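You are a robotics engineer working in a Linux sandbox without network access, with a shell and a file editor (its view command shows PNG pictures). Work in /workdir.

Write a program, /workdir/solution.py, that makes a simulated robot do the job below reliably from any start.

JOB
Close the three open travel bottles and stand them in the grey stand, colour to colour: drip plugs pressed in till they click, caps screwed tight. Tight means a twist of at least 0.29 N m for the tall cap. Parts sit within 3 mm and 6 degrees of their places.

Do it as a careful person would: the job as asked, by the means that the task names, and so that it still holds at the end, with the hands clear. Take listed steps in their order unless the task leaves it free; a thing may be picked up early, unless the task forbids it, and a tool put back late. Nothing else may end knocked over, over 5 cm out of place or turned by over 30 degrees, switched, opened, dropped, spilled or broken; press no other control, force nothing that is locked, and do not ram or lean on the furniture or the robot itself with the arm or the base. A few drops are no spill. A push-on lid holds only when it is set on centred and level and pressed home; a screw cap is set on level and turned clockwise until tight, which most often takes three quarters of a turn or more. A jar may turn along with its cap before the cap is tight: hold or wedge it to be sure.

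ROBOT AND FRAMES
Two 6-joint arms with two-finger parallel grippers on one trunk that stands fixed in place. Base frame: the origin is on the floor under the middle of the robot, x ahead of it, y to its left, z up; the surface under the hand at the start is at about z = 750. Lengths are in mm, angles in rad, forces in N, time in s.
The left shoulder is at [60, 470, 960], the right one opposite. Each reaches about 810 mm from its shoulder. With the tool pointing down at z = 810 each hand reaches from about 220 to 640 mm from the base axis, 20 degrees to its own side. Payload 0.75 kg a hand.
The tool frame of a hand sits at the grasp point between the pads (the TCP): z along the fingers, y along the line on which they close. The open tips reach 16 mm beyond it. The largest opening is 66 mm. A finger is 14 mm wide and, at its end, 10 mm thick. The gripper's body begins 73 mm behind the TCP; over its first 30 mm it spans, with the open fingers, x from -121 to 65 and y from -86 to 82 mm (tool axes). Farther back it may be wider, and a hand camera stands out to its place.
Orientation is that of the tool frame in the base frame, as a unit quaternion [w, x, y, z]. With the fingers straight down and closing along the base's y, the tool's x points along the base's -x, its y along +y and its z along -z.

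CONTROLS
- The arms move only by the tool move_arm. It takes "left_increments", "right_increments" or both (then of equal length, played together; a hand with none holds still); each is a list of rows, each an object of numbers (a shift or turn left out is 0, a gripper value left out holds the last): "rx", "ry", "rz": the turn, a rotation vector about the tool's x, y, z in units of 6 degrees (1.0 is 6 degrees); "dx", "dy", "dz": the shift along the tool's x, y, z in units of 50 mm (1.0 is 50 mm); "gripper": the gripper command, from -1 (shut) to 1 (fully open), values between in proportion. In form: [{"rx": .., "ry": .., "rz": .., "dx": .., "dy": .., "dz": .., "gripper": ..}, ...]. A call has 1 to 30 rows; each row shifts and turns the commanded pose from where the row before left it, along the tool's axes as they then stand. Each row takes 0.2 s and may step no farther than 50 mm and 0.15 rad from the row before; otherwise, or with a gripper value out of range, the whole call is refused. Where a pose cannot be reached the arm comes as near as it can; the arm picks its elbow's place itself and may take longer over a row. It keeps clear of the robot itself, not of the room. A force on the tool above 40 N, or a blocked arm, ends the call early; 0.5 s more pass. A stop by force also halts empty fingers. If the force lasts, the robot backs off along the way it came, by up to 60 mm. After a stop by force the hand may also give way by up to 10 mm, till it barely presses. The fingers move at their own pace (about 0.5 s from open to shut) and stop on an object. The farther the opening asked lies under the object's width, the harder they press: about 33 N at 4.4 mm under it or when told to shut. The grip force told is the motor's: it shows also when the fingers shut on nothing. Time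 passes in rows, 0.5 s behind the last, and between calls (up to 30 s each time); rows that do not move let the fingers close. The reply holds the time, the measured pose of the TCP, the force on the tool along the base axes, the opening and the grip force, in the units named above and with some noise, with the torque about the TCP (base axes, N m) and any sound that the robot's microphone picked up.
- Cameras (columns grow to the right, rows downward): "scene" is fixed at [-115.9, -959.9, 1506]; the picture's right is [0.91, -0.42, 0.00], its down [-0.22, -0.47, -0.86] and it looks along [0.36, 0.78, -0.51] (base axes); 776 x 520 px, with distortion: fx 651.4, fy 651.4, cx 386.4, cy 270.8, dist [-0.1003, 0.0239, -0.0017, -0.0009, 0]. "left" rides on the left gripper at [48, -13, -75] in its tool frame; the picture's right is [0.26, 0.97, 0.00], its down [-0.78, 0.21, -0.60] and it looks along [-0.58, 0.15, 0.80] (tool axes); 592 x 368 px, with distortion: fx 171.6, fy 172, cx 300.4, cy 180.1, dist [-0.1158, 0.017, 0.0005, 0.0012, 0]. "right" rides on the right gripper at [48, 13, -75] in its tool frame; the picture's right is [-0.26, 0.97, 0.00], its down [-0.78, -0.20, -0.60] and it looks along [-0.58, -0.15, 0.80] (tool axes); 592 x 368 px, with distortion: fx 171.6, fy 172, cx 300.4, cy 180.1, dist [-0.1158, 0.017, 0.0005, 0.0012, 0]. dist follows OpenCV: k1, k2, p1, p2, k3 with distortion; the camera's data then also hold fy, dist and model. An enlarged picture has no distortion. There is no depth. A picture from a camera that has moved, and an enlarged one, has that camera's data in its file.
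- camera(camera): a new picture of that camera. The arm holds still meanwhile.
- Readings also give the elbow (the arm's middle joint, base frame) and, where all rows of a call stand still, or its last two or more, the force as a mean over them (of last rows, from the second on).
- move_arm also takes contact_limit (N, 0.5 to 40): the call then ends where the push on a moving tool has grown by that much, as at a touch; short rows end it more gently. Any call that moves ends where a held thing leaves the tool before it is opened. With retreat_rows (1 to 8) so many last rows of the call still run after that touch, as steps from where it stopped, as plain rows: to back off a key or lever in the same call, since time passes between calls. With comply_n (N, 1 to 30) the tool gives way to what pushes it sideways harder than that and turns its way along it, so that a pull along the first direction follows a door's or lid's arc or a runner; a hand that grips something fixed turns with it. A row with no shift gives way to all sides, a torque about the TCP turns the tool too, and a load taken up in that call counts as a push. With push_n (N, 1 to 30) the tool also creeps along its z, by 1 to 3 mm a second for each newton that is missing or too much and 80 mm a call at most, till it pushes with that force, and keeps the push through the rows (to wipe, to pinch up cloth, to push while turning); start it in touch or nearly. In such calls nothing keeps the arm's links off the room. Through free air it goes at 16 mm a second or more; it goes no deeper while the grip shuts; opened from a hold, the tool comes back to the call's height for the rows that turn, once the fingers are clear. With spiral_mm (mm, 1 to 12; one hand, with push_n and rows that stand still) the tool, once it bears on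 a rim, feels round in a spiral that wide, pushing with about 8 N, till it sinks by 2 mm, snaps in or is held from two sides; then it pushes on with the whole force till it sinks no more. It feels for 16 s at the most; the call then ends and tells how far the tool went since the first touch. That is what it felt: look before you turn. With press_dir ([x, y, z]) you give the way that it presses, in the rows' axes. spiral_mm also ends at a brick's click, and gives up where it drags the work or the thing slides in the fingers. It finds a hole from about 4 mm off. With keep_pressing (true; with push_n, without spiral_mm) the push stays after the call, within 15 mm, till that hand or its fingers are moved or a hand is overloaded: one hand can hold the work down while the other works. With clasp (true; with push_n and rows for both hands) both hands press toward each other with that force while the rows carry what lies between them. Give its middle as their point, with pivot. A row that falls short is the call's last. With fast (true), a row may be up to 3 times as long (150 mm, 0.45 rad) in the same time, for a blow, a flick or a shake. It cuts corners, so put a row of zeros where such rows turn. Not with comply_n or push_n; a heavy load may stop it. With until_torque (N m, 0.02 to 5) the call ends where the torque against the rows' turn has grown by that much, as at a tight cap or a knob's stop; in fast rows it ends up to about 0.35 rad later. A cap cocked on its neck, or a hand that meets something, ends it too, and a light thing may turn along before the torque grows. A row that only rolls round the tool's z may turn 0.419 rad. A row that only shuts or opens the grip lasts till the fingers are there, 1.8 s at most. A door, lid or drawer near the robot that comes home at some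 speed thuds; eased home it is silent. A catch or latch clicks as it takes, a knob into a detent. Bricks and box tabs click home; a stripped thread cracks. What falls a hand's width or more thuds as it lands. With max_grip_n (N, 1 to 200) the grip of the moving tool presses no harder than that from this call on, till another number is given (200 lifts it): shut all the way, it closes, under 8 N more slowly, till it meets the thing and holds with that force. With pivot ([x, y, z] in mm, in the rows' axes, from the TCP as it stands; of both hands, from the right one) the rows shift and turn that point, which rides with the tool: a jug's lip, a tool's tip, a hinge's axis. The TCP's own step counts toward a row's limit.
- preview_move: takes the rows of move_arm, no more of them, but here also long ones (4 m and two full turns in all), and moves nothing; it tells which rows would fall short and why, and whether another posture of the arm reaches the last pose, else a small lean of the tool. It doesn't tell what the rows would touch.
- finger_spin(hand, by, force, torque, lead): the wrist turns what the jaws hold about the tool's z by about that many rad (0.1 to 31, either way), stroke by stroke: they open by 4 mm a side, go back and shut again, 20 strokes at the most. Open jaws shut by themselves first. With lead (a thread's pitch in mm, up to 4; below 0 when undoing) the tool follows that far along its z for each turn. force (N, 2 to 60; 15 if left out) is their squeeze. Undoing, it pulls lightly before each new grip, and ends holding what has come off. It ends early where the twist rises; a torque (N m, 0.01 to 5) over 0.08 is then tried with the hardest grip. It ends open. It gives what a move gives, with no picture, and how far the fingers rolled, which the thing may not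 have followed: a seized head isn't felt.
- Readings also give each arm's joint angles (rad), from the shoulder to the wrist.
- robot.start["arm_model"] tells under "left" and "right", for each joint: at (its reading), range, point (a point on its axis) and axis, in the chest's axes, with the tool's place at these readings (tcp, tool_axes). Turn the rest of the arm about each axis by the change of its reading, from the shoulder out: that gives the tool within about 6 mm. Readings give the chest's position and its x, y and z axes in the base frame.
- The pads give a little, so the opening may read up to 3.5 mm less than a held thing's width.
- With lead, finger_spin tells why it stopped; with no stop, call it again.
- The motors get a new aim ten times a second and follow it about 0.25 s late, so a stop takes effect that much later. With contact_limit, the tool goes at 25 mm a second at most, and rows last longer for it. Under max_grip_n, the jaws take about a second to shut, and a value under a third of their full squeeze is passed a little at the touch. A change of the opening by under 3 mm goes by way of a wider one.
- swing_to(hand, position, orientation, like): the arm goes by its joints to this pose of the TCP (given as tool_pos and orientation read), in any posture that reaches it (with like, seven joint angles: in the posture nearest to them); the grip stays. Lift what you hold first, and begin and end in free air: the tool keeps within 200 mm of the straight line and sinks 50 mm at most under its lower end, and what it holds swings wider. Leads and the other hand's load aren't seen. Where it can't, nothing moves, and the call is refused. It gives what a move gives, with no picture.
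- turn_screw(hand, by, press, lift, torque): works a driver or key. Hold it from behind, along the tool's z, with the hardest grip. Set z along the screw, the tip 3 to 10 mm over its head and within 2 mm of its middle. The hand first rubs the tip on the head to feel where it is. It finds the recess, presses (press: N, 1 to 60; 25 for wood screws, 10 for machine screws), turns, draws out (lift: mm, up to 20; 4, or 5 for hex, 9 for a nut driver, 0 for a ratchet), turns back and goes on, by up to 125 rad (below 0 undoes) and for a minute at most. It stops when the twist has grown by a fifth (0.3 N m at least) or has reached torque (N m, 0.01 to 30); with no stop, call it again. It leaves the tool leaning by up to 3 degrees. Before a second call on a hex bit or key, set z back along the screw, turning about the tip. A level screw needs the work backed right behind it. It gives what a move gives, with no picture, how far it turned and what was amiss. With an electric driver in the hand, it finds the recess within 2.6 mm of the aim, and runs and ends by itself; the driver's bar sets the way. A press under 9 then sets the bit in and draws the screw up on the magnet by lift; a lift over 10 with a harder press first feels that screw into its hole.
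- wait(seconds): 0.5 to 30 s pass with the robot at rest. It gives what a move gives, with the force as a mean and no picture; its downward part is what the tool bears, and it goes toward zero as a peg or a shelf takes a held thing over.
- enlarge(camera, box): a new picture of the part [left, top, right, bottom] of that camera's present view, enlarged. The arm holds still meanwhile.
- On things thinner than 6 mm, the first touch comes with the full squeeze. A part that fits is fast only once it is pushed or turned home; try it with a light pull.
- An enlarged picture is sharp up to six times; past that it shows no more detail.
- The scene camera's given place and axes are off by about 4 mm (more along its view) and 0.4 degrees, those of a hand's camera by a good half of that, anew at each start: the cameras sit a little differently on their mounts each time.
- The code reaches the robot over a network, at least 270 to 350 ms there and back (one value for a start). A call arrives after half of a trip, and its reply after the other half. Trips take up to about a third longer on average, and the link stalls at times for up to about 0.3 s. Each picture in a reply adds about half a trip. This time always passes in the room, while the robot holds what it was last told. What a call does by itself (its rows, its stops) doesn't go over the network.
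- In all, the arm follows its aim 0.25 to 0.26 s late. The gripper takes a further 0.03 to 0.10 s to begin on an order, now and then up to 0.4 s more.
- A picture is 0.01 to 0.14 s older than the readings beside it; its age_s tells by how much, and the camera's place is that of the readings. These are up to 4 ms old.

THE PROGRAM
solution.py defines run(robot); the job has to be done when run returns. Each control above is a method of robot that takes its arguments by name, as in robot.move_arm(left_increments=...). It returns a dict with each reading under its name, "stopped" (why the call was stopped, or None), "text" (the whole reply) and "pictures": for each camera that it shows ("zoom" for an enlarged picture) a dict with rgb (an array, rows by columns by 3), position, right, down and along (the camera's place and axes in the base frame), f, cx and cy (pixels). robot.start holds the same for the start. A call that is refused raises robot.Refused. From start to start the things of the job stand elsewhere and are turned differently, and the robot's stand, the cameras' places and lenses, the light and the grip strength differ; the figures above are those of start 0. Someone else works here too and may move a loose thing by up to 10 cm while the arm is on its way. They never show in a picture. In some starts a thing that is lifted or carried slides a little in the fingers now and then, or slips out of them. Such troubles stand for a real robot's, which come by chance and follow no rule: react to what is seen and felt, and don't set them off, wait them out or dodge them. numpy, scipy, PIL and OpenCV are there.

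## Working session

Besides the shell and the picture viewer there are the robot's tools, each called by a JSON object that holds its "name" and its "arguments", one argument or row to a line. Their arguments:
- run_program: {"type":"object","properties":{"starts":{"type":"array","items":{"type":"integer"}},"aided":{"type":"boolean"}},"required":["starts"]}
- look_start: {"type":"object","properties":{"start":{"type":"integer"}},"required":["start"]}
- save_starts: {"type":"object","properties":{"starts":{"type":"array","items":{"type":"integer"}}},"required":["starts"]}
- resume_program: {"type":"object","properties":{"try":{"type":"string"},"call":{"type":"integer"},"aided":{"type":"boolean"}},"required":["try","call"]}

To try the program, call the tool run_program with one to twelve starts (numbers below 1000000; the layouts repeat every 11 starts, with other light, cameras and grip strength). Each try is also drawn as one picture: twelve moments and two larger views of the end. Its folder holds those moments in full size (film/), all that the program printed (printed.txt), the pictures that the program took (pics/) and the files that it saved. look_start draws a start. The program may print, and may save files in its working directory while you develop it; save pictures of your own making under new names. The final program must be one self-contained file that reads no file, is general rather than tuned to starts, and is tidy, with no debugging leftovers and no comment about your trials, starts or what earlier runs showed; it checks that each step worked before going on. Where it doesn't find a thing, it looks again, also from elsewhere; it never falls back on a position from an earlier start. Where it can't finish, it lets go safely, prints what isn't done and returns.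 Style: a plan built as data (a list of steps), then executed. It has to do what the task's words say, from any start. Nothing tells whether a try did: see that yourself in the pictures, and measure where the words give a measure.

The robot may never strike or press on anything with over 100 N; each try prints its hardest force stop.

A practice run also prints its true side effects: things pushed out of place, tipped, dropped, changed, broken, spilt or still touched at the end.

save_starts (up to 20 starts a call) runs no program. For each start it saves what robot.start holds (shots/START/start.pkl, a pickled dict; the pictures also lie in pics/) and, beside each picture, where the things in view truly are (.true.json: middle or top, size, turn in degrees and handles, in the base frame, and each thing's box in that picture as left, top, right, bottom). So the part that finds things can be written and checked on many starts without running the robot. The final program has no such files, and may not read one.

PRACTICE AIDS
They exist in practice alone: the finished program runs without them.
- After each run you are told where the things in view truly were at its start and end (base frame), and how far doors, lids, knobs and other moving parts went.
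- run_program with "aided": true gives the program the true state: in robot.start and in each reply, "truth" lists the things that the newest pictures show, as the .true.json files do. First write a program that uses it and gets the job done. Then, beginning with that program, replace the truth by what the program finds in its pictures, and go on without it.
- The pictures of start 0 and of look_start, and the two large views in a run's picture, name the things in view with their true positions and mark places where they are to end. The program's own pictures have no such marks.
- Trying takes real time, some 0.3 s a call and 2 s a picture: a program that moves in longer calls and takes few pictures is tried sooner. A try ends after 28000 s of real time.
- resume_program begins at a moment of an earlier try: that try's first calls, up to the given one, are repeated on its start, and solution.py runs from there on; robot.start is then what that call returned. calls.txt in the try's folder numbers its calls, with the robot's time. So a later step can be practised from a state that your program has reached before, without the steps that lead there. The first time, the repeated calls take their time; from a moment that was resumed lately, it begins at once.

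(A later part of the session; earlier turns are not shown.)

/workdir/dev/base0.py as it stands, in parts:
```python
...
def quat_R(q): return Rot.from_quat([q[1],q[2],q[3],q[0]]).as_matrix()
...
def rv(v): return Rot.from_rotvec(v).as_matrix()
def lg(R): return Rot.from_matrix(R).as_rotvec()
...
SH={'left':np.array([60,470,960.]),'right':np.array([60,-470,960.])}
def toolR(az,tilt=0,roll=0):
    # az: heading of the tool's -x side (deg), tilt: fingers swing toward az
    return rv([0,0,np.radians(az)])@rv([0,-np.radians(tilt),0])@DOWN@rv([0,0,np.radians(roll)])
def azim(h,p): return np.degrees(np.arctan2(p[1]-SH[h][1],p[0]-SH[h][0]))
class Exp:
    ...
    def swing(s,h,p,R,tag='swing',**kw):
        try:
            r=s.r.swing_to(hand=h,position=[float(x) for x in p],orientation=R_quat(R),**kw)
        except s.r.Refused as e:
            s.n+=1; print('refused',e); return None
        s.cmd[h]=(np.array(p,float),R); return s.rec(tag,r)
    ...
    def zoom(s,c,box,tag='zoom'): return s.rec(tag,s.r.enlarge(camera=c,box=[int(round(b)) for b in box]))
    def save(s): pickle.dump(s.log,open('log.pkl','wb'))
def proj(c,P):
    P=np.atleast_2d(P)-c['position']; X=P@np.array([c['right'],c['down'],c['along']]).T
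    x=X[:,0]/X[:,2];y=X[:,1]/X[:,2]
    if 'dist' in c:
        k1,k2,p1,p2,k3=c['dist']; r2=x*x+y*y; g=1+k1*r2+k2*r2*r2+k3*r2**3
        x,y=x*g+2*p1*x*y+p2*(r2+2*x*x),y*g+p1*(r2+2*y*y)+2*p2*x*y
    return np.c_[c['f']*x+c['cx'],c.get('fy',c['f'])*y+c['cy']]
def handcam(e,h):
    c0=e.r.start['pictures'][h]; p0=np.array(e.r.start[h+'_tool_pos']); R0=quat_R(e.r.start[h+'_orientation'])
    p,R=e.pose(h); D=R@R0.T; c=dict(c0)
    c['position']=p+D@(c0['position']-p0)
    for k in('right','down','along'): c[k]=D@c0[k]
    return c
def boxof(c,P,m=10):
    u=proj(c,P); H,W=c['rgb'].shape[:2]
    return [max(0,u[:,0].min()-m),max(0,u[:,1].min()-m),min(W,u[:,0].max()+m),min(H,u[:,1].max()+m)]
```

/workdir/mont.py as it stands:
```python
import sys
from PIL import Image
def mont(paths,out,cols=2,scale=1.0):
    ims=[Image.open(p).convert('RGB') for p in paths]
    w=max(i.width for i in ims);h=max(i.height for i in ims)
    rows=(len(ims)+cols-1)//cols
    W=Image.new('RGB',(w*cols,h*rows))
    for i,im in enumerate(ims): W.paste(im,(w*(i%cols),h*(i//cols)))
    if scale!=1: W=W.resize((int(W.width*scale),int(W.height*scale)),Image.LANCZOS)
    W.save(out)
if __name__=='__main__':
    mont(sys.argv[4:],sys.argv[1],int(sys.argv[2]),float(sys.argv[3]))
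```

```bash
cd /workdir; ls runs; cut -c1-175 runs/003_start0/printed.txt
```

```text
002_start0
003_start0
1  left t 1.8 p [299.6 348.6 995.7] err [-0.4 -1.4 -4.3] rot [ 0.5  1.1 -0.1] F [2.7, -2.1, -0.4] M [-0.04, 0.02, 0.08] w 66.1 0.0  
2  right t 3.6 p [346.1 -71.2 895.3] err [-1.9 -0.2 -4.7] rot [-0.5  0.5 -0.1] F [-0.2, 0.2, 1.5] M [-0.08, 0.02, -0.04] w 66.0 0.0  
3 wait right t 5.4 p [346.  -71.2 894.9] err [-2.  -0.2 -5.1] rot [-0.5  0.5 -0.1] F [0.2, 0.6, 0.9] M [-0.03, 0.02, -0.03] w 66.0 0.1  
4 [2. 0. 0.] right t 6.5 p [346.2 -71.9 894. ] err [-3.8 -0.9 -6. ] rot [-0.6  0.6  0.1] F [-1.1, -0.7, 0.4] M [-0.01, 0.01, -0.01] w 66.0 0.0  
5 [2. 0. 0.] right t 7.5 p [348.1 -73.5 892. ] err [-3.9 -2.5 -8. ] rot [-0.9  0.7 -0. ] F [-3.8, -3.5, 0.0] M [0.03, -0.04, -0.07] w 66.0 0.0  
6 [2. 0. 0.] right t 8.5 p [348.9 -73.6 891.3] err [-5.1 -2.6 -8.7] rot [-1.   0.9  0.1] F [-4.5, -4.3, -0.6] M [0.05, -0.06, -0.04] w 66.0 0.0  
7 [2. 0. 0.] right t 9.5 p [351.2 -73.3 891.5] err [-4.8 -2.3 -8.5] rot [-1.   0.9  0.1] F [-2.5, -4.0, -0.1] M [0.0, -0.02, -0.04] w 66.0 0.0  
8 [2. 0. 0.] right t 10.5 p [353.4 -74.1 891.3] err [-4.6 -3.1 -8.7] rot [-1.   0.9  0.1] F [-3.1, -4.7, -0.5] M [0.06, -0.04, 0.0] w 66.0 0.1  
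9 [2. 0. 0.] right t 11.6 p [354.8 -73.8 891.2] err [-5.2 -2.8 -8.8] rot [-1.   0.9  0.1] F [-4.4, -4.2, -0.6] M [0.01, 0.0, -0.06] w 66.0 0.1  
10 [-2.  0.  0.] right t 12.5 p [355.2 -73.9 891.2] err [-2.8 -2.9 -8.8] rot [-1.   0.9  0.1] F [-1.3, -1.8, 0.3] M [-0.05, 0.04, -0.03] w 66.0 0.1  
11 [-2.  0.  0.] right t 13.6 p [355.6 -73.3 891.1] err [-0.4 -2.3 -8.9] rot [-0.9  0.7  0.1] F [1.7, 2.3, 0.0] M [-0.05, 0.03, 0.03] w 66.0 0.1  
12 [-2.  0.  0.] right t 14.6 p [354.8 -74.2 889.6] err [  0.8  -3.2 -10.4] rot [-0.9  0.8  0.1] F [2.1, 2.4, 1.0] M [-0.08, 0.0, 0.04] w 66.0 0.1  
13 [-2.  0.  0.] right t 15.6 p [352.6 -74.6 887.3] err [  0.6  -3.6 -12.7] rot [-1.3  1.   0.1] F [3.6, 2.7, -0.1] M [-0.06, -0.04, 0.09] w 66.0 0.1  
14 [-2.  0.  0.] right t 16.6 p [351.2 -74.5 886.2] err [  1.2  -3.5 -13.8] rot [-1.3  1.1 -0. ] F [3.5, 3.6, 0.3] M [-0.08, 0.02, 0.03] w 66.0 0.0  
15 [-2.  0.  0.] right t 17.6 p [348.2 -74.6 883.9] err [  0.2  -3.6 -16.1] rot [-1.5  1.3  0.1] F [3.2, 5.2, -1.0] M [-0.02, 0.02, 0.06] w 66.0 0.1  
16 [-2.  0.  0.] right t 18.6 p [346.3 -75.6 882.6] err [  0.3  -4.6 -17.4] rot [-1.8  1.4  0.1] F [4.3, 4.3, 0.1] M [-0.01, 0.02, 0.03] w 66.0 0.0  
17 [-2.  0.  0.] right t 19.7 p [344.5 -75.3 882.5] err [  0.5  -4.3 -17.5] rot [-1.7  1.3  0.1] F [3.8, 6.1, -0.9] M [-0.04, 0.02, 0.02] w 66.0 0.1  
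18 [2. 0. 0.] right t 20.7 p [344.2 -75.2 882.9] err [ -1.8  -4.2 -17.1] rot [-1.7  1.3  0.1] F [1.8, 3.1, -0.5] M [-0.01, -0.04, -0.01] w 66.0 0.1  
19 [2. 0. 0.] right t 21.7 p [344.  -75.6 883.1] err [ -4.   -4.6 -16.9] rot [-1.8  1.4  0.1] F [-1.1, -1.0, -1.5] M [0.05, -0.06, 0.02] w 66.0 0.1  
20 [0. 2. 0.] right t 22.7 p [344.6 -74.6 885.2] err [ -3.4  -5.6 -14.8] rot [-1.7  1.3  0.1] F [-1.8, -2.0, -1.9] M [0.01, 0.02, 0.01] w 66.0 0.1  
21 [0. 2. 0.] right t 23.8 p [346.5 -72.  889.2] err [ -1.5  -5.  -10.8] rot [-1.3  1.  -0. ] F [-2.9, -4.0, -0.4] M [0.04, -0.05, 0.04] w 66.0 0.2  
22 [0. 2. 0.] right t 24.8 p [347.4 -70.5 891.4] err [-0.6 -5.5 -8.6] rot [-0.9  0.8  0.1] F [-2.4, -5.2, 1.2] M [0.07, -0.04, 0.06] w 66.0 0.0  
23 [0. 2. 0.] right t 25.8 p [346.9 -68.8 891.2] err [-1.1 -5.8 -8.8] rot [-0.9  0.8  0.1] F [-3.5, -5.4, 0.5] M [0.04, -0.04, 0.03] w 66.0 0.1  
24 [0. 2. 0.] right t 26.8 p [346.9 -67.2 891.4] err [-1.1 -6.2 -8.6] rot [-0.9  0.8  0.1] F [-3.7, -5.2, -0.6] M [0.03, -0.02, 0.04] w 66.0 0.1  
25 [0. 2. 0.] right t 27.9 p [346.7 -64.8 891.6] err [-1.3 -5.8 -8.4] rot [-0.9  0.8  0.1] F [-3.9, -5.1, 0.2] M [0.02, -0.04, 0.02] w 66.0 0.1  
26 [ 0. -2.  0.] right t 28.9 p [346.9 -64.2 891.6] err [-1.1 -3.2 -8.4] rot [-0.8  0.8 -0. ] F [0.2, 0.0, 0.5] M [0.0, 0.01, 0.02] w 66.0 0.0  
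27 [ 0. -2.  0.] right t 29.9 p [346.8 -64.4 890.9] err [-1.2 -1.4 -9.1] rot [-0.9  0.8 -0. ] F [2.1, 3.0, 0.2] M [-0.05, -0.01, 0.0] w 66.0 0.1  
28 [ 0. -2.  0.] right t 30.9 p [345.9 -65.5 888.5] err [ -2.1  -0.5 -11.5] rot [-1.1  0.9 -0. ] F [1.9, 3.7, 0.4] M [-0.04, 0.01, -0.02] w 66.0 0.0  
29 [ 0. -2.  0.] right t 31.9 p [344.4 -68.2 884.5] err [ -3.6  -1.2 -15.5] rot [-1.5  1.2 -0. ] F [3.5, 4.3, -0.4] M [-0.04, 0.02, -0.05] w 66.0 0.1  
30 [ 0. -2.  0.] right t 32.9 p [344.3 -70.3 882.4] err [ -3.7  -1.3 -17.6] rot [-1.7  1.3 -0. ] F [3.7, 4.9, -2.0] M [-0.02, 0.02, -0.08] w 66.0 0.1  
31 [ 0. -2.  0.] right t 33.9 p [344.7 -71.8 883.1] err [ -3.3  -0.8 -16.9] rot [-1.7  1.3 -0. ] F [3.3, 5.5, -1.1] M [-0.04, 0.0, -0.04] w 66.0 0.0  
32 [ 0. -2.  0.] right t 34.9 p [344.4 -74.  882.5] err [ -3.6  -1.  -17.5] rot [-1.7  1.3 -0. ] F [5.2, 5.7, -1.2] M [-0.04, 0.02, -0.06] w 66.0 0.1  
33 [ 0. -2.  0.] right t 36.0 p [344.2 -76.1 882.7] err [ -3.8  -1.1 -17.3] rot [-1.7  1.3  0.1] F [2.4, 4.9, -0.3] M [-0.05, 0.02, -0.05] w 66.0 0.1  
34 [0. 2. 0.] right t 37.0 p [344.5 -76.9 882.7] err [ -3.5  -3.9 -17.3] rot [-1.8  1.4  0.1] F [1.0, 1.4, -1.8] M [0.03, -0.02, -0.07] w 66.0 0.0  
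35 [0. 2. 0.] right t 38.0 p [344.6 -76.9 883.1] err [ -3.4  -5.9 -16.9] rot [-1.8  1.4  0.1] F [-1.6, -1.1, -1.5] M [0.03, 0.02, 0.02] w 66.0 0.1  
36 [0. 0. 2.] right t 39.0 p [344.5 -76.7 884.3] err [ -3.5  -5.7 -17.7] rot [-1.9  1.5 -0. ] F [-0.5, -1.6, -1.5] M [0.02, -0.02, -0.01] w 66.0 0.2  
37 [0. 0. 2.] right t 40.0 p [344.8 -77.  885.3] err [ -3.2  -6.  -18.7] rot [-1.9  1.5 -0. ] F [-0.4, -1.0, -1.5] M [0.03, -0.01, 0.02] w 66.0 0.1  
38 [0. 0. 2.] right t 41.0 p [344.9 -76.5 887. ] err [ -3.1  -5.5 -19. ] rot [-1.9  1.5 -0. ] F [-0.7, -1.3, -0.7] M [0.03, -0.06, 0.0] w 66.0 0.0  
39 [0. 0. 2.] right t 42.1 p [344.6 -76.5 888.4] err [ -3.4  -5.5 -19.6] rot [-2.1  1.6 -0. ] F [0.6, 0.5, -2.5] M [0.04, -0.05, -0.02] w 66.0 0.1  
40 [0. 0. 2.] right t 43.1 p [344.9 -76.6 889.7] err [ -3.1  -5.6 -20.3] rot [-2.1  1.6  0.1] F [-0.1, -0.2, -2.6] M [0.03, -0.01, 0.02] w 66.0 0.1  
41 [0. 0. 2.] right t 44.1 p [344.7 -76.6 890.4] err [ -3.3  -5.6 -21.6] rot [-2.2  1.7  0.1] F [0.1, -0.4, -2.0] M [0.02, -0.01, 0.01] w 66.0 0.0  
42 [ 0.  0. -2.] right t 45.1 p [345.  -76.1 890.8] err [ -3.   -5.1 -19.2] rot [-2.1  1.6 -0. ] F [0.4, 1.5, -2.4] M [-0.07, 0.01, 0.01] w 66.0 0.1  
43 [ 0.  0. -2.] right t 46.1 p [345.4 -75.5 891. ] err [ -2.6  -4.5 -17. ] rot [-1.8  1.4 -0. ] F [1.5, 1.4, -0.2] M [-0.05, 0.03, 0.03] w 66.0 0.1  
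44 [ 0.  0. -2.] right t 47.1 p [346.2 -74.8 891.2] err [ -1.8  -3.8 -14.8] rot [-1.5  1.3  0.1] F [-0.3, 1.3, -0.3] M [-0.05, 0.02, 0.0] w 66.0 0.0  
45 [ 0.  0. -2.] right t 48.1 p [346.7 -73.8 891.1] err [ -1.3  -2.8 -12.9] rot [-1.3  1.1 -0. ] F [2.0, 2.6, -1.0] M [-0.08, 0.03, 0.03] w 66.0 0.0  
46 [ 0.  0. -2.] right t 49.2 p [346.9 -73.4 890.2] err [ -1.1  -2.4 -11.8] rot [-1.1  1.   0.1] F [1.4, 3.1, 0.3] M [-0.03, 0.03, 0.03] w 66.0 0.0  
47 [ 0.  0. -2.] right t 50.2 p [347.3 -73.  889.5] err [ -0.7  -2.  -10.5] rot [-1.   0.9 -0. ] F [1.6, 2.8, 0.4] M [-0.05, 0.05, 0.03] w 66.0 0.0  
48 [ 0.  0. -2.] right t 51.2 p [347.4 -72.7 889.3] err [-0.6 -1.7 -8.7] rot [-0.9  0.8 -0. ] F [1.3, 2.2, 1.3] M [-0.06, 0.02, 0.0] w 66.0 0.1  
49 [ 0.  0. -2.] right t 52.2 p [347.1 -72.9 887.9] err [-0.9 -1.9 -8.1] rot [-0.9  0.7 -0. ] F [2.3, 1.6, 1.5] M [-0.04, -0.01, 0.03] w 66.0 0.0  
50 [0. 0. 2.] right t 53.2 p [346.9 -73.3 887.8] err [ -1.1  -2.3 -10.2] rot [-0.9  0.8  0.1] F [-0.1, -0.2, -0.5] M [-0.02, -0.01, 0.04] w 66.0 0.0  
51 [0. 0. 2.] right t 54.2 p [346.4 -74.1 887.6] err [ -1.6  -3.1 -12.4] rot [-1.1  1.   0.1] F [0.6, 0.7, -0.1] M [0.06, 0.0, 0.02] w 66.0 0.0  
52 0 0 right t 55.3 p [346.3 -65.3 891.1] err [-1.7 -5.3 -8.9] rot [-1.   0.8 -0.1] F [-2.7, -4.7, -0.3] M [0.02, -0.01, 0.04] w 66.0 0.0  
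54 0 45 right t 57.5 p [347.1 -64.2 891.3] err [-0.9 -4.2 -8.7] rot [-1.1  0.7  0.3] F [-0.3, 0.1, 0.7] M [-0.04, 0.04, 0.02] w 66.0 0.1  
56 0 -45 right t 60.2 p [346.2 -64.6 891.2] err [-1.8 -4.6 -8.8] rot [-1.3  0.9 -0.8] F [-3.5, -4.4, -1.3] M [-0.02, 0.0, -0.07] w 66.0 0.0  
58 0 90 right t 63.3 p [346.1 -64.1 891.2] err [-1.9 -4.1 -8.8] rot [-1.3  0.9  0.4] F [-2.5, -4.1, -0.1] M [0.06, -0.03, 0.07] w 66.0 0.1  
60 0 -90 right t 67.1 p [347.2 -63.4 891.2] err [-0.8 -3.4 -8.8] rot [-1.   0.7 -0.6] F [-1.0, -0.7, 1.1] M [0.01, -0.03, -0.05] w 66.0 0.0  
62 0 0 right t 69.7 p [346.3 -64.9 918.1] err [ -1.7  -4.9 -21.9] rot [-2.4  1.7  0.3] F [0.9, 0.7, -2.6] M [-0.01, -0.02, 0.07] w 66.0 0.0  
64 0 0 right t 71.3 p [ 401.2 -102.8  895.6] err [ 1.2 -2.8 -4.4] rot [-0.4  0.4 -0. ] F [1.5, 0.0, 0.7] M [-0.03, 0.04, 0.0] w 66.0 0.1  
66 0 0 right t 73.3 p [ 300.1 -141.4  918.8] err [  0.1  -1.4 -11.2] rot [-1.6  1.1 -0.2] F [3.3, 4.2, -1.8] M [-0.02, 0.03, 0.06] w 66.0 0.1  
68 0 0 right t 75.7 p [ 396.8 -101.6  990.3] err [-3.2 -1.6 -9.7] rot [-0.9  0.7 -0. ] F [-4.6, -5.1, -2.7] M [0.01, -0.01, 0.02] w 66.0 0.0  
70 20 0 right t 77.8 p [400.   -2.7 912.8] err [ 0.  -2.7 -7.2] rot [-0.9  0.8 -0.2] F [0.8, 1.0, 2.1] M [-0.03, -0.02, -0.03] w 66.0 0.1  
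72 -15 0 right t 80.2 p [347.7 -63.8 910.9] err [-0.3 -3.8 -9.1] rot [-1.   0.6 -0.3] F [-4.7, -6.8, 0.1] M [0.04, 0.02, -0.04] w 66.0 0.0  
refused it found no way there; nothing moved
75 50 180 right t 84.1 p [300.4 -82.5 927.9] err [  0.4  -2.5 -12.1] rot [-1.4  1.  -0.8] F [2.6, 3.5, -1.3] M [-0.04, 0.04, -0.03] w 66.0 0.1  
refused it found no way there; nothing moved
78 30 0 right t 88.0 p [445.6  48.1 915.8] err [ -4.4  -1.9 -14.2] rot [-1.7  0.8  0.6] F [-4.5, -6.5, 0.4] M [0.01, -0.05, 0.05] w 66.0 0.0  
81 0 0 left t 92.8 p [345.   65.4 891.2] err [-3.   5.4 -8.8] rot [1.3 0.7 0.4] F [-2.9, 4.8, 0.1] M [0.04, 0.01, 0.04] w 66.1 0.0  
83 0 45 left t 94.8 p [345.3  64.5 891. ] err [-2.7  4.5 -9. ] rot [1.4 0.9 0.7] F [-4.6, 4.9, -0.1] M [-0.13, -0.02, 0.09] w 66.1 0.1  
85 0 -45 left t 97.4 p [346.1  62.1 890.6] err [-1.9  2.1 -9.4] rot [ 0.9  0.7 -0.6] F [-0.6, 0.4, 0.7] M [0.0, -0.01, -0.04] w 66.1 0.1  
87 0 90 left t 100.6 p [347.   62.1 890.4] err [-1.   2.1 -9.6] rot [0.8 0.6 0.4] F [1.4, -0.5, 2.1] M [0.04, 0.01, 0.09] w 66.1 0.0  
89 0 -90 left t 104.4 p [345.9  63.7 890.3] err [-2.1  3.7 -9.7] rot [ 1.3  0.9 -0.4] F [-2.2, 3.2, 0.4] M [-0.02, 0.01, -0.1] w 66.1 0.1  
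91 0 0 left t 107.0 p [345.2  64.8 918.2] err [ -2.8   4.8 -21.8] rot [2.3 1.5 0.5] F [-0.7, -0.2, -2.7] M [-0.04, -0.05, 0.05] w 66.1 0.1  
93 0 0 left t 108.6 p [400.8 103.3 895.8] err [ 0.8  3.3 -4.2] rot [0.5 0.5 0.5] F [1.5, -0.9, 1.3] M [0.03, 0.03, 0.07] w 66.1 0.1  
95 0 0 left t 110.6 p [300.8 141.9 918.2] err [  0.8   1.9 -11.8] rot [1.3 1.1 0.5] F [2.8, -5.2, -0.6] M [0.05, 0.02, 0.03] w 66.1 0.0  
97 0 0 left t 112.8 p [396.4 100.5 990.3] err [-3.6  0.5 -9.7] rot [ 0.9  0.9 -0.4] F [-4.7, 5.4, -2.5] M [-0.02, -0.04, 0.01] w 66.1 0.0  
99 20 0 left t 115.0 p [399.7   2.4 912.9] err [-0.3  2.4 -7.1] rot [ 1.   0.5 -0. ] F [0.4, 0.5, 1.5] M [0.02, 0.03, -0.09] w 66.1 0.0  
101 -15 0 left t 117.3 p [347.4  63.7 911. ] err [-0.6  3.7 -9. ] rot [0.8 0.6 0.2] F [-4.1, 7.1, -0.3] M [-0.07, -0.03, -0.07] w 66.1 0.1  
refused it found no way there; nothing moved
104 50 180 left t 121.3 p [301.1  82.4 927.8] err [  1.1   2.4 -12.2] rot [1.5 1.3 0.9] F [2.5, -3.2, -0.9] M [0.07, 0.07, 0.06] w 66.1 0.1  
refused it found no way there; nothing moved
107 30 0 left t 125.2 p [445.2 -47.  915.7] err [ -4.8   3.  -14.3] rot [ 1.5  0.7 -0.9] F [-4.4, 5.7, 0.1] M [0.03, -0.08, -0.07] w 66.1 0.1  
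```

```bash
cd /workdir/dev && ls ../runs/003_start0 && cat > kin0.py <<'E'
from base0 import *
L1=np.hypot(300,59.55);A1=np.arctan2(59.55,300)
def Rz(a): c,s=np.cos(a),np.sin(a); return np.array([[c,-s,0],[s,c,0],[0,0,1]])
class Model:
    def __init__(s,m,chest):
        idx=[0,1,3,4,5,6]
        s.at=np.array(m['at'])[idx]; s.pt=np.array(m['point'])[idx]+chest; s.ax=np.array(m['axis'])[idx]; s.ax/=np.linalg.norm(s.ax,axis=1)[:,None]
        s.tcp=np.array(m['tcp'])+chest; s.R=np.array(m['tool_axes']).T
        u,_,v=np.linalg.svd(s.R); s.R=u@v
    def fk(s,q,full=False):
        R=np.eye(3);t=np.zeros(3);ax=[];pt=[]
        for i in range(6):
            ax.append(R@s.ax[i]);pt.append(R@s.pt[i]+t)
            Q=rv(s.ax[i]*(q[i]-s.at[i])); t=t+R@(s.pt[i]-Q@s.pt[i]); R=R@Q
        p=R@s.tcp+t
        if full: return p,R@s.R,np.array(ax),np.array(pt)
        return p,R@s.R
    def ik(s,p,R,q):
        q=np.array(q,float)
        for _ in range(30):
            p0,R0,ax,pt=s.fk(q,True)
            J=np.r_[np.cross(ax,p0-pt).T,ax.T*200]
            er=np.r_[p-p0,lg(R@R0.T)*200]
            if np.abs(er).max()<1e-3: break
            q+=np.linalg.solve(J.T@J+np.eye(6)*1e-2,J.T@er)
        return q
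def q6(r,h): return np.array(r[h+'_joint angles'])[[0,1,3,4,5,6]]
E
cat > a1.py <<'E'
from kin0 import *
np.set_printoptions(suppress=True,linewidth=200,precision=1)
st=pickle.load(open('../shots/0/start.pkl','rb'))
M={h:Model(st['arm_model'][h],np.array([0,0,960.])) for h in SH}
log=pickle.load(open('../runs/003_start0/log.pkl','rb'))
prev=None
for l in log[1:]:
    r=l['r']
    if 'time' not in r or l['tag']=='zoom': continue
    h='right' if l['n']<80 else 'left'
    q=q6(r,h); p,R=M[h].fk(q)
    qc=M[h].ik(*l['cmd'][h],q)
    qm=M[h].ik(np.array(r[h+'_tool_pos']),quat_R(r[h+'_orientation']),q)
    if l['n']<36 or l['n']>=52 and l['n']<80: print(l['n'],'fkerr',p-r[h+'_tool_pos'],'q-qc mrad',(q-qc)*1000,'dqc',(qc-prev)*1000 if prev is not None else '')
    prev=qc
E
python3 a1.py
```

```text
calls.txt
film
film.png
log.pkl
pics
printed.txt
solution.py
2 fkerr [-0.2 -0.1 -0.2] q-qc mrad [2.5 8.9 1.7 1.9 2.1 3.8] dqc 
3 fkerr [-0.   0.1  0.2] q-qc mrad [2.5 8.9 1.7 1.9 1.1 2.8] dqc [ 0. -0.  0.  0.  0.  0.]
4 fkerr [-0.3  0.7  0.2] q-qc mrad [ 5.8  6.9  8.6  1.9 -1.8  4.1] dqc [-3.3  4.1 -7.  -0.   2.9 -3.3]
5 fkerr [-0.   0.3  0.7] q-qc mrad [ 3.   5.8 15.7  1.9 -3.8  2.4] dqc [-3.3  4.1 -7.  -0.   2.9 -3.3]
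6 fkerr [-0.3  0.3 -0.1] q-qc mrad [ 5.3  7.6 17.8  1.9 -2.7  3.6] dqc [-3.3  4.1 -7.1 -0.   3.  -3.3]
7 fkerr [0.1 0.3 0.3] q-qc mrad [ 4.5  8.5 14.   1.9 -0.8  3.9] dqc [-3.2  4.2 -7.2 -0.   3.  -3.2]
8 fkerr [ 0.  -0.1 -0.1] q-qc mrad [ 2.7  7.2 18.3  1.9 -1.8  3.1] dqc [-3.2  4.2 -7.3 -0.   3.1 -3.2]
9 fkerr [ 0.1 -0.1  0. ] q-qc mrad [ 4.   7.  18.6  1.9 -1.9  3.3] dqc [-3.2  4.3 -7.3 -0.   3.1 -3.2]
10 fkerr [-0.3 -0.   0. ] q-qc mrad [ 0.7 11.2 11.3  1.9  1.2  0.1] dqc [ 3.2 -4.3  7.3  0.  -3.1  3.2]
11 fkerr [-0.4 -0.2 -0.4] q-qc mrad [-2.5 16.5  4.   1.9  1.2 -3.1] dqc [ 3.2 -4.2  7.3  0.  -3.1  3.2]
12 fkerr [ 0.   0.2 -0.3] q-qc mrad [-5.7 20.6  1.8  1.9  0.3 -6.4] dqc [ 3.2 -4.2  7.2  0.  -3.   3.2]
13 fkerr [-0.4  0.3  0.5] q-qc mrad [-5.  23.8  1.7  1.9  2.2 -6.6] dqc [ 3.3 -4.1  7.1  0.  -3.   3.3]
14 fkerr [0.2 0.  0.2] q-qc mrad [-7.2 27.9 -0.4  1.9  1.2 -7.9] dqc [ 3.3 -4.1  7.   0.  -2.9  3.3]
15 fkerr [-0.5  0.  -0. ] q-qc mrad [-4.5 31.9  1.7  1.9  2.1 -8.2] dqc [ 3.3 -4.1  7.   0.  -2.9  3.3]
16 fkerr [ 0.1  0.1 -0.3] q-qc mrad [-6.8 34.   3.8  1.9 -0.  -7.5] dqc [ 3.3 -4.   6.9  0.  -2.9  3.3]
17 fkerr [-0.1  0.3  0.4] q-qc mrad [-6.2 34.   1.9  1.9  0.8 -7.8] dqc [ 3.3 -4.   6.8  0.  -2.8  3.3]
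18 fkerr [-0.1 -0.2 -0.1] q-qc mrad [-2.8 29.  10.8  1.9 -2.  -4.5] dqc [-3.3  4.  -6.8 -0.   2.8 -3.3]
19 fkerr [-0.1 -0.   0.3] q-qc mrad [ 0.5 24.9 15.7  1.9 -0.9 -1.2] dqc [-3.3  4.  -6.9 -0.   2.9 -3.3]
20 fkerr [-0.1 -0.3 -0.4] q-qc mrad [-1.9 19.3 20.3  1.9 -1.9 -3.5] dqc [ 2.4  5.6 -9.7  0.   4.   2.4]
21 fkerr [ 0.  -0.   0.1] q-qc mrad [-4.3 13.6 14.1  1.9 -0.  -5.9] dqc [ 2.4  5.7 -9.8  0.   4.1  2.4]
22 fkerr [-0.  -0.4 -0.1] q-qc mrad [-6.6  7.9 16.9  1.9 -1.1 -6.2] dqc [ 2.3  5.7 -9.9  0.   4.1  2.3]
23 fkerr [-0.  -0.2 -0.1] q-qc mrad [-5.9  7.2 18.9  1.9 -1.3 -6.6] dqc [ 2.3  5.8 -9.9  0.   4.2  2.3]
24 fkerr [-0.1 -0.3  0.2] q-qc mrad [-6.2  4.4 21.9  1.9 -2.6 -7.9] dqc [  2.3   5.8 -10.    0.    4.2   2.3]
25 fkerr [-0.2  0.3  0.2] q-qc mrad [-4.5  5.5 19.1  1.9 -1.9 -6.2] dqc [  2.3   5.9 -10.2   0.    4.3   2.3]
26 fkerr [-0.1  0.2  0.2] q-qc mrad [-2.2 11.4  8.9  1.9 -0.6 -3.9] dqc [-2.3 -5.9 10.2 -0.  -4.3 -2.3]
27 fkerr [-0.1  0.3  0.3] q-qc mrad [ 0.1 17.2  0.9  1.9  1.7 -1.6] dqc [-2.3 -5.8 10.  -0.  -4.2 -2.3]
28 fkerr [-0.1  0.1  0.2] q-qc mrad [ 2.4 22.9 -0.1  1.9  0.9  0.8] dqc [-2.3 -5.8  9.9 -0.  -4.2 -2.3]
29 fkerr [ 0.4 -0.3  0.2] q-qc mrad [ 2.7 28.6  4.1  1.9 -0.   3.1] dqc [-2.3 -5.7  9.9 -0.  -4.1 -2.3]
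30 fkerr [-0.5  0.4 -0. ] q-qc mrad [ 5.1 33.3  4.3  1.9 -1.9  3.5] dqc [-2.4 -5.7  9.8 -0.  -4.1 -2.4]
31 fkerr [ 0.  -0.2 -0.1] q-qc mrad [ 3.5 34.9 -0.3  1.9  2.1  2.8] dqc [-2.4 -5.6  9.7 -0.  -4.  -2.4]
32 fkerr [-0.4  0.2 -0.2] q-qc mrad [ 4.9 35.5  1.1  1.9  1.1  3.2] dqc [-2.4 -5.6  9.6 -0.  -4.  -2.4]
33 fkerr [ 0.4 -0.2 -0.4] q-qc mrad [ 3.3 36.1  0.6  1.9  2.   2.6] dqc [-2.4 -5.5  9.5 -0.  -3.9 -2.4]
34 fkerr [-0.1  0.3  0.3] q-qc mrad [ 0.9 28.5 11.1  1.9 -0.9  0.2] dqc [ 2.4  5.5 -9.5  0.   3.9  2.4]
35 fkerr [-0.2  0.3 -0.1] q-qc mrad [-1.5 22.9 20.7  1.9 -4.9 -2.2] dqc [ 2.4  5.6 -9.6  0.   4.   2.4]
52 fkerr [-0.1 -0.3 -0.5] q-qc mrad [-3.4  7.4 20.  -0.1 -2.7 -1.2] dqc [ 12.9  31.5 -54.3  -0.   22.8   0. ]
54 fkerr [0.1 0.  0.4] q-qc mrad [-3.3 10.6 10.7 -0.7  0.6 -7.3] dqc [ -0.1  -0.1   0.2   0.6  -0.4 785.2]
56 fkerr [-0.3 -0.3 -0.5] q-qc mrad [-2.5 12.4 11.   0.5  6.5 11. ] dqc [    0.2     0.1    -0.2    -1.2     0.1 -1570.3]
58 fkerr [0.2 0.1 0. ] q-qc mrad [-2.3 12.8  8.4  1.1  5.4 -9.7] dqc [  -0.2   -0.3    0.6    1.4   -0.9 2355.6]
60 fkerr [ 0.1 -0.2  0. ] q-qc mrad [-2.6 12.6  8.7 -1.2  0.2  7.2] dqc [    0.3     0.2    -0.3    -1.6     0.2 -3140.9]
62 fkerr [-0.1  0.3  0.3] q-qc mrad [-2.4 35.9 12.9 -0.1  1.9 -8.2] dqc [  -0.2  -32.3  -81.3    0.8  114.3 1570.4]
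64 fkerr [0.1 0.1 0.2] q-qc mrad [-5.6  7.2  2.  -0.1  0.5 -4.2] dqc [-130.8   37.7   71.9    0.  -109.6   -0. ]
66 fkerr [-0.4  0.3 -0. ] q-qc mrad [-0.9 30.4 -4.  -0.1  6.4  0.9] dqc [ 114.4 -339.2  439.1    0.   -99.9   -0. ]
68 fkerr [-0.1 -0.   0. ] q-qc mrad [ 3.4  3.2 27.  -2.1 -8.5  3.8] dqc [-114.4  292.2 -696.    -0.   403.8    0. ]
70 fkerr [-0.1 -0.4 -0.4] q-qc mrad [-3.5 11.3  1.4  1.9  9.1  0.9] dqc [ 116.9   73.9  182.6    0.  -605.6   -0. ]
72 fkerr [-0.  -0.3  0.2] q-qc mrad [-3.4  6.6 21.3 -2.1 -7.1  0.8] dqc [  13.9  177.6 -336.9   -0.1  770.1    0. ]
75 fkerr [ 0.2 -0.3 -0.5] q-qc mrad [  -1.2   23.8    2.3 -315.2    6.8  324.5] dqc [   60.8  -739.2  1359.     -2.8 -1755.9 -3138.7]
78 fkerr [-0.4 -0.  -0.1] q-qc mrad [ 4.7 14.  11.  -2.1  9.3 -8.1] dqc [  -92.    729.8 -1308.7     2.9   929.5  3138.6]
```

```bash
cd /workdir; ls runs/003_start0/pics | grep png | tr '\n' ' '; P=runs/003_start0/pics; python3 mont.py pics/a.png 3 0.8 $(ls $P/*zoom.png | head -12)
```

```text
000_left.png 000_right.png 000_scene.png 062_zoom.png 064_zoom.png 067_zoom.png 069_zoom.png 072_zoom.png 074_zoom.png 076_zoom.png 079_zoom.png 081_zoom.png 083_zoom.png 086_zoom.png 089_zoom.png 093_zoom.png 096_zoom.png 099_zoom.png 101_zoom.png 104_zoom.png 106_zoom.png 109_zoom.png 111_zoom.png 113_zoom.png 115_zoom.png 118_zoom.png 120_zoom.png 124_zoom.png 127_zoom.png 
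```

View /workdir/pics/a.png

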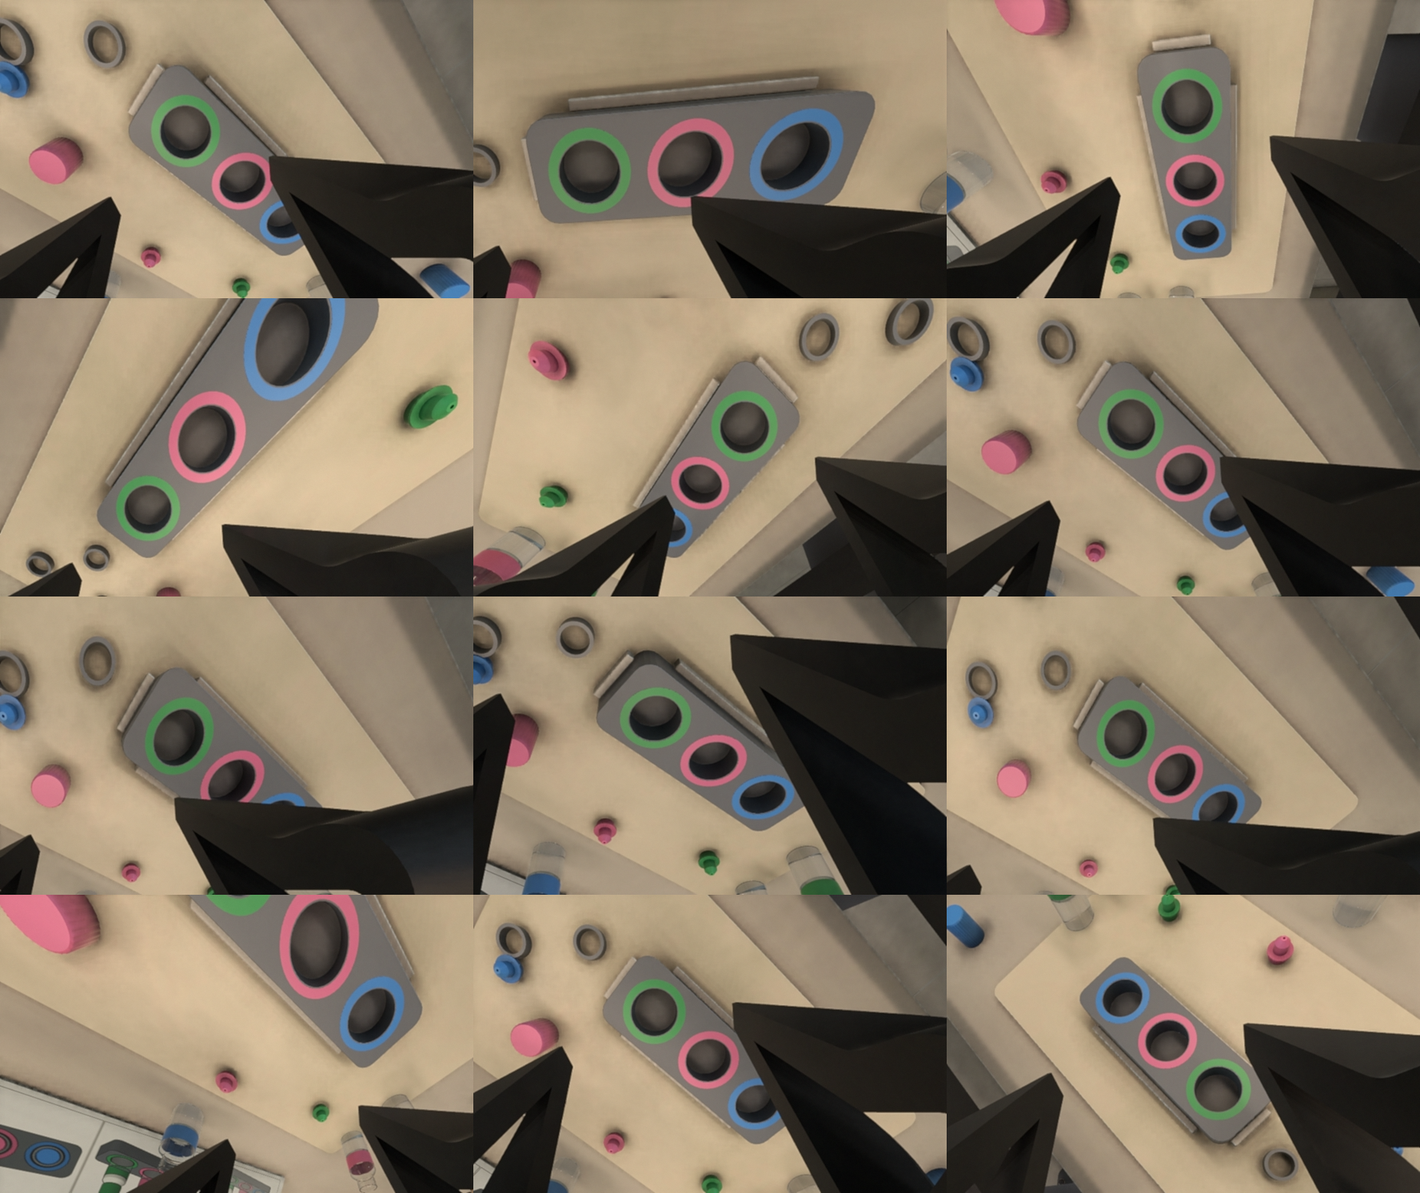

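```bash
cd /workdir/dev && cat > vis0.py <<'E'
from kin0 import *
import json,glob
from PIL import Image
from scipy.optimize import least_squares
from scipy.ndimage import map_coordinates
np.set_printoptions(suppress=True,linewidth=200,precision=2)
def load(p):
    c=json.load(open(p.replace('.png','.json')))
    c={k:(np.array(v,float) if isinstance(v,list) else v) for k,v in c.items()}
    c['rgb']=np.array(Image.open(p).convert('RGB')); return c
def camR(c): return np.array([c['right'],c['down'],c['along']]).T
def withpose(c,p,R):
    d=dict(c); d['position']=p; d['right'],d['down'],d['along']=R.T; return d
def rays(c,uv):
    uv=np.atleast_2d(uv).astype(float)
    K=np.array([[c['f'],0,c['cx']],[0,c.get('fy',c['f']),c['cy']],[0,0,1]])
    xy=cv2.undistortPoints(uv[:,None],K,c.get('dist',np.zeros(5)))[:,0]
    return np.c_[xy,np.ones(len(xy))]@camR(c).T
def onplane(c,uv,z):
    d=rays(c,uv); return c['position']+d*((z-c['position'][2])/d[:,2])[:,None]
def score(rgb,col):
    f=cv2.GaussianBlur(rgb.astype(np.float32),(0,0),0.8); R,G,B=f[...,0],f[...,1],f[...,2]; s=R+G+B+40
    if col=='pink': return (R-2*G+B)/s
    if col=='green': return (2*G-R-B)/s
    return (B-R)/s
def masks(rgb):
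    hsv=cv2.cvtColor(cv2.GaussianBlur(rgb,(0,0),0.8),cv2.COLOR_RGB2HSV_FULL).astype(float); H=hsv[...,0]*360/256;S=hsv[...,1]/255;V=hsv[...,2]
    return {'pink':(H>315)&(H<358)&(S>0.3)&(V>45),'blue':(H>190)&(H<235)&(S>0.35)&(V>45),'green':(H>90)&(H<160)&(S>0.3)&(V>35)}
E
cat > a2.py <<'E'
from vis0 import *
for f in ('005','004'):
    c=load(f'../runs/002_start0/pics/{f}_zoom.png')
    for col,m in masks(c['rgb']).items():
        cs,hi=cv2.findContours(m.astype(np.uint8),cv2.RETR_CCOMP,cv2.CHAIN_APPROX_NONE)
        for k,h in zip(cs,hi[0]):
            if len(k)<150: continue
            P=onplane(c,k[:,0],782)[:,:2]
            A=np.c_[2*P,np.ones(len(P))]; x=np.linalg.lstsq(A,(P**2).sum(1),rcond=None)[0]; r=np.sqrt(x[2]+x[0]**2+x[1]**2)
            sd=np.std(np.linalg.norm(P-x[:2],axis=1))
            if sd<0.6: print(f,col,x[:2],r,sd)
# colour statistics
for s in range(0,20,2):
    st=pickle.load(open(f'../shots/{s}/start.pkl','rb'))
    for cn in('scene','left'):
        c=st['pictures'][cn]; T=json.load(open(f'../shots/{s}/pics/000_{cn}.true.json'))['things']
        out=[]
        for col,m in masks(c['rgb']).items():
            mm=np.zeros_like(m)
            for t in T:
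                if t['name'] in('tall cap','bottle stand'): b=t['box']; mm[max(0,b[1]):b[3],max(0,b[0]):b[2]]=1
            px=c['rgb'][cv2.erode((m&mm).astype(np.uint8),np.ones((2,2)))>0]
            out.append(np.median(px,0) if len(px) else None)
        print(s,cn,c['rgb'].shape,c['f'],c['position'].round(),*out)
E
python3 a2.py
```

```text
005 pink [349.17  -5.28] 25.13113383280941 0.14754911822955868
005 pink [349.28  -5.08] 18.85690363559724 0.2236629888257327
005 blue [348.92  54.63] 24.69143028625467 0.16478594319185053
005 blue [348.94  54.73] 19.354381447698 0.16563129362094456
005 green [349.37 -65.29] 24.71384108670853 0.15752065810686436
005 green [349.44 -65.24] 19.42507779822915 0.13768874350098825
004 pink [349.22  -5.07] 25.183110516310403 0.194352365105084
004 pink [349.33  -4.83] 18.703292699320837 0.2823368474978459
004 blue [348.93  54.87] 24.541643511140105 0.24953003396577292
004 blue [349.02  55.06] 19.421571533572934 0.2134482868246886
0 scene (520, 776, 3) 651.4 [-116. -960. 1506.] [160.5  84.   98.5] [ 52.  81. 115.] [ 60. 122.  73.]
0 left (368, 592, 3) 171.6 [ 282.  118. 1118.] [202. 112. 133.] [ 80. 131. 179.] [ 63. 134.  76.]
2 scene (520, 776, 3) 615.1 [ 193. -646. 1530.] [180.  103.  122.5] [ 88. 124. 158.] [ 70. 134.  79.]
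2 left (368, 592, 3) 171.6 [ 289.   97. 1090.] [247. 153. 163.] [103.  139.5 179.5] [ 93. 174.  98.]
4 scene (520, 776, 3) 651.4 [-231.  379. 1840.] [204. 116. 145.] [ 99. 129. 172.] [ 80. 155.  97.]Traceback (most recent call last):
  File "/workdir/dev/a2.py", line 21, in <module>
    if t['name'] in('tall cap','bottle stand'): b=t['box']; mm[max(0,b[1]):b[3],max(0,b[0]):b[2]]=1
                                                  ~^^^^^^^
KeyError: 'box'
```

```bash
cd /workdir/dev && cat >> vis0.py <<'E'
COLS=('blue','pink','green')
def ringpts(st,r,n=48):
    a=np.arange(n)*2*np.pi/n
    return [np.c_[st[0]+r*np.cos(a),st[1]+o+r*np.sin(a),np.full(n,782.)] for o in(60,0,-60)]
def samp(S,uv): return map_coordinates(S,[uv[...,1],uv[...,0]],order=1,mode='constant',cval=np.nan)
def edges(S,uv,nr,half,lo=0.08):
    t=np.arange(-half,half+.01,0.5); pr=samp(S,uv[:,None]+t[None,:,None]*nr[:,None])
    g=np.nan_to_num(pr[:,:-4]-pr[:,4:],nan=-1); k=g.argmax(1); i=np.arange(len(uv)); k=np.clip(k,1,g.shape[1]-2)
    a,b,c=g[i,k-1],g[i,k],g[i,k+1]; d=np.clip((a-c)/(2*(a-2*b+c)-1e-9),-1,1)
    return uv+nr*(t[k+2]+d*0.5)[:,None],b>lo
def fitstand(c,st,viz=None):
    S=[score(c['rgb'],k) for k in COLS]; M=masks(c['rgb']); H,W=S[0].shape
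    mid=[proj(c,P) for P in ringpts(st,22)]
    rng=int(c['f']*0.15); best=(-1,)
    Mb=[cv2.GaussianBlur(M[k].astype(np.float32),(0,0),4) for k in COLS]
    sh=np.array([(x,y) for x in range(-rng,rng+1,3) for y in range(-rng,rng+1,3)])
    sc=sum(np.nan_to_num(samp(m,u[None]+sh[:,None])).sum(1) for m,u in zip(Mb,mid)); s=sh[sc.argmax()]
    p0,R0=c['position'],camR(c)
    cam=lambda x:withpose(c,p0+x[:3],rv(x[3:]/200)@R0)
    tg=np.concatenate(mid)+s; P=np.concatenate(ringpts(st,22))
    x=least_squares(lambda x:np.r_[(proj(cam(x),P)-tg).ravel(),x[:3]*10],np.zeros(6)).x
    for half in(10,8,6,4,3,3):
        PP=[];EE=[];NN=[]
        for r,sg in((25,1),(19,-1)):
            for Sk,P,P2 in zip(S,ringpts(st,r),ringpts(st,r+sg*.1)):
                u=proj(cam(x),P); tn=np.roll(u,-1,0)-np.roll(u,1,0); n=np.c_[tn[:,1],-tn[:,0]]; n/=np.linalg.norm(n,axis=1)[:,None]
                n*=np.sign(((proj(cam(x),P2)-u)*n).sum(1))[:,None]
                e,ok=edges(Sk,u,n,half); PP.append(P[ok]);EE.append(e[ok]);NN.append(n[ok])
        PP,EE,NN=map(np.concatenate,(PP,EE,NN))
        f=lambda x:np.r_[((proj(cam(x),PP)-EE)*NN).sum(1),x*0.02]
        r=least_squares(f,x,loss='cauchy',f_scale=half/6); x=r.x
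    res=r.fun[:-6]
    return cam(x),np.median(np.abs(res)),(np.abs(res)<1).sum()
E
cat > a3.py <<'E'
from vis0 import *
log=pickle.load(open('../runs/003_start0/log.pkl','rb'))
zs=[l for l in log if l['tag']=='zoom']; fs=sorted(glob.glob('../runs/003_start0/pics/*zoom.png'))
out=[]
for l,f in zip(zs,fs):
    c=load(f); h='right' if l['n']<80 else 'left'
    r=[k for k in log if k['n']==l['n']-1][0]['r']
    d,med,n=fitstand(c,(348,-11))
    D=camR(d)@camR(c).T; p=np.array(r[h+'_tool_pos']); R=quat_R(r[h+'_orientation'])
    pt=d['position']+D@(p-c['position'])
    print(l['n'],h[0],p.round(),'dTCP',pt-p,'rot base',np.degrees(lg(D)),'rot tool',R.T@np.degrees(lg(D)),round(med,2),n)
    out.append((h,q6(r,h),p,R,c['position'],camR(c),d['position'],camR(d),n))
pickle.dump(out,open('cal0.pkl','wb'))
E
python3 a3.py
```

```text
53 r [346. -65. 891.] dTCP [ 1.23  0.96 -2.65] rot base [0.03 0.53 0.15] rot tool [-0.44  0.28 -0.16] 0.28 209
55 r [347. -64. 891.] dTCP [ 1.41  1.02 -2.65] rot base [-0.09 -0.05  0.1 ] rot tool [ 0.1  -0.03 -0.1 ] 0.25 276
57 r [346. -65. 891.] dTCP [-0.45  0.45 -2.59] rot base [-0.03 -0.    0.13] rot tool [-0.    0.03 -0.13] 0.35 263
59 r [346. -64. 891.] dTCP [ 2.1   0.59 -2.61] rot base [-0.19  0.13  0.15] rot tool [ 0.23 -0.01 -0.15] 0.22 247
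61 r [347. -63. 891.] dTCP [-0.99  0.04 -2.63] rot base [-0.2  -0.19  0.17] rot tool [-0.06  0.28 -0.17] 0.35 220
63 r [346. -65. 918.] dTCP [ 0.18  1.26 -2.9 ] rot base [ 0.07 -0.23  0.14] rot tool [ 0.16 -0.19 -0.13] 0.3 216
65 r [ 401. -103.  896.] dTCP [-0.15  1.   -2.44] rot base [ 0.08 -0.24 -0.03] rot tool [ 0.12 -0.22  0.03] 0.32 181
67 r [ 300. -141.  919.] dTCP [ 0.33  1.19 -2.58] rot base [-0.   -0.02  0.08] rot tool [ 0.02 -0.01 -0.08] 0.29 257
69 r [ 397. -102.  990.] dTCP [ 2.2   1.69 -3.13] rot base [-0.06  0.35  0.04] rot tool [-0.22  0.28 -0.04] 0.32 242
71 r [400.  -3. 913.] dTCP [-0.32  1.06 -2.65] rot base [ 0.12 -0.35  0.06] rot tool [ 0.18 -0.31 -0.13] 0.21 197
73 r [348. -64. 911.] dTCP [-0.35  1.19 -3.32] rot base [ 0.06 -0.35  0.1 ] rot tool [ 0.27 -0.25 -0.02] 0.33 234
76 r [300. -82. 928.] dTCP [ 1.93 -0.82 -2.27] rot base [-0.19 -0.01  0.11] rot tool [ 0.01 -0.16 -0.15] 0.28 256
79 r [446.  48. 916.] dTCP [-0.01 -0.   -0.  ] rot base [-0.  0.  0.] rot tool [ 0.  0. -0.] nan 0
82 l [345.  65. 891.] dTCP [ 1.93  1.5  -2.91] rot base [ 0.84 -0.47  1.12] rot tool [-0.84  0.42 -1.14] 0.2 182
84 l [345.  64. 891.] dTCP [ 1.3   1.13 -2.94] rot base [ 0.98 -0.09  1.21] rot tool [ 0.09  0.95 -1.22] 0.24 284
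86 l [346.  62. 891.] dTCP [ 3.63  1.85 -2.6 ] rot base [ 1.05 -0.14  1.13] rot tool [-1.04  0.07 -1.15] 0.2 261
88 l [347.  62. 890.] dTCP [ 0.5   1.12 -2.73] rot base [1.19 0.19 1.22] rot tool [ 1.07  0.52 -1.23] 0.23 209
90 l [346.  64. 890.] dTCP [ 3.75  3.27 -2.51] rot base [ 1.11 -0.04  1.06] rot tool [-0.89 -0.63 -1.08] 0.14 206
92 l [345.  65. 918.] dTCP [ 1.69  1.59 -2.96] rot base [ 0.84 -0.59  1.21] rot tool [-0.91  0.34 -1.25] 0.21 189
94 l [401. 103. 896.] dTCP [ 2.66  1.19 -3.68] rot base [0.81 0.32 1.33] rot tool [-0.31  0.81 -1.33] 0.19 153
96 l [301. 142. 918.] dTCP [ 3.55  0.83 -3.68] rot base [ 0.88 -0.09  1.  ] rot tool [-0.57  0.65 -1.02] 0.26 232
98 l [396. 100. 990.] dTCP [ 1.79  2.29 -3.09] rot base [ 0.83 -0.16  1.58] rot tool [-0.64  0.5  -1.59] 0.23 239
100 l [400.   2. 913.] dTCP [ 1.99 -0.56 -2.88] rot base [0.64 0.23 1.12] rot tool [-0.54  0.66 -1.  ] 0.21 231
102 l [347.  64. 911.] dTCP [ 2.29  2.   -1.88] rot base [ 1.09 -0.56  1.31] rot tool [-0.68  0.57 -1.56] 0.24 209
105 l [301.  82. 928.] dTCP [ 0.46 -2.34 -6.27] rot base [0.66 0.91 0.55] rot tool [ 0.14 -1.04 -0.68] 0.24 264
108 l [445. -47. 916.] dTCP [-0.6  -4.8  -5.24] rot base [ 0.68 -0.82  0.16] rot tool [-1.01  0.08  0.37] 0.1 8
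numpy/_core/fromnumeric.py:3860: RuntimeWarning: Mean of empty slice.
  return _methods._mean(a, axis=axis, dtype=dtype,
numpy/_core/_methods.py:144: RuntimeWarning: invalid value encountered in scalar divide
  ret = ret.dtype.type(ret / rcount)
```

```bash
cd /workdir/dev && cat > e2.py <<'E'
def run(robot):
    e=Exp(robot); sc=robot.start['pictures']['scene']
    r=e.cam('left'); tr=[t for t in r['truth']+robot.start['truth'] if t['name']=='bottle stand']
    st=np.array(tr[0]['centre']) if tr else np.array([448,-61,769])
    corners=np.array([[st[0]+a,st[1]+b,782] for a in(-31,31) for b in(-95,95)])
    for hh,oo in(('right','left'),('left','right')):
        sg=-1 if hh=='right' else 1
        e.swing(oo,[300,-sg*380,1020],toolR(0))
        u=SH[hh]-st; u[2]=0; D=np.linalg.norm(u); u/=D; v=np.cross([0,0,1],u)
        for d,w,z,tilt,roll in ((0,0,930,0,0),(0,0,930,0,60),(0,0,930,0,-60),(0,0,930,0,150),(60,0,1000,0,0),(100,90,950,0,0),(100,-90,950,0,0),(40,0,930,25,0),(100,0,960,50,180),(200,0,960,20,0),(200,0,960,50,150)):
            p=st+u*(d+max(0,D-540))+v*w; p[2]=z
            if e.swing(hh,p,toolR(azim(hh,p),tilt,roll),tag=hh) is None: continue
            e.zoom(hh,boxof(handcam(e,hh),corners,35),tag='zoom'+hh)
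    e.save()
E
cat base0.py e2.py > ../solution.py
```

```text
(no output)
```

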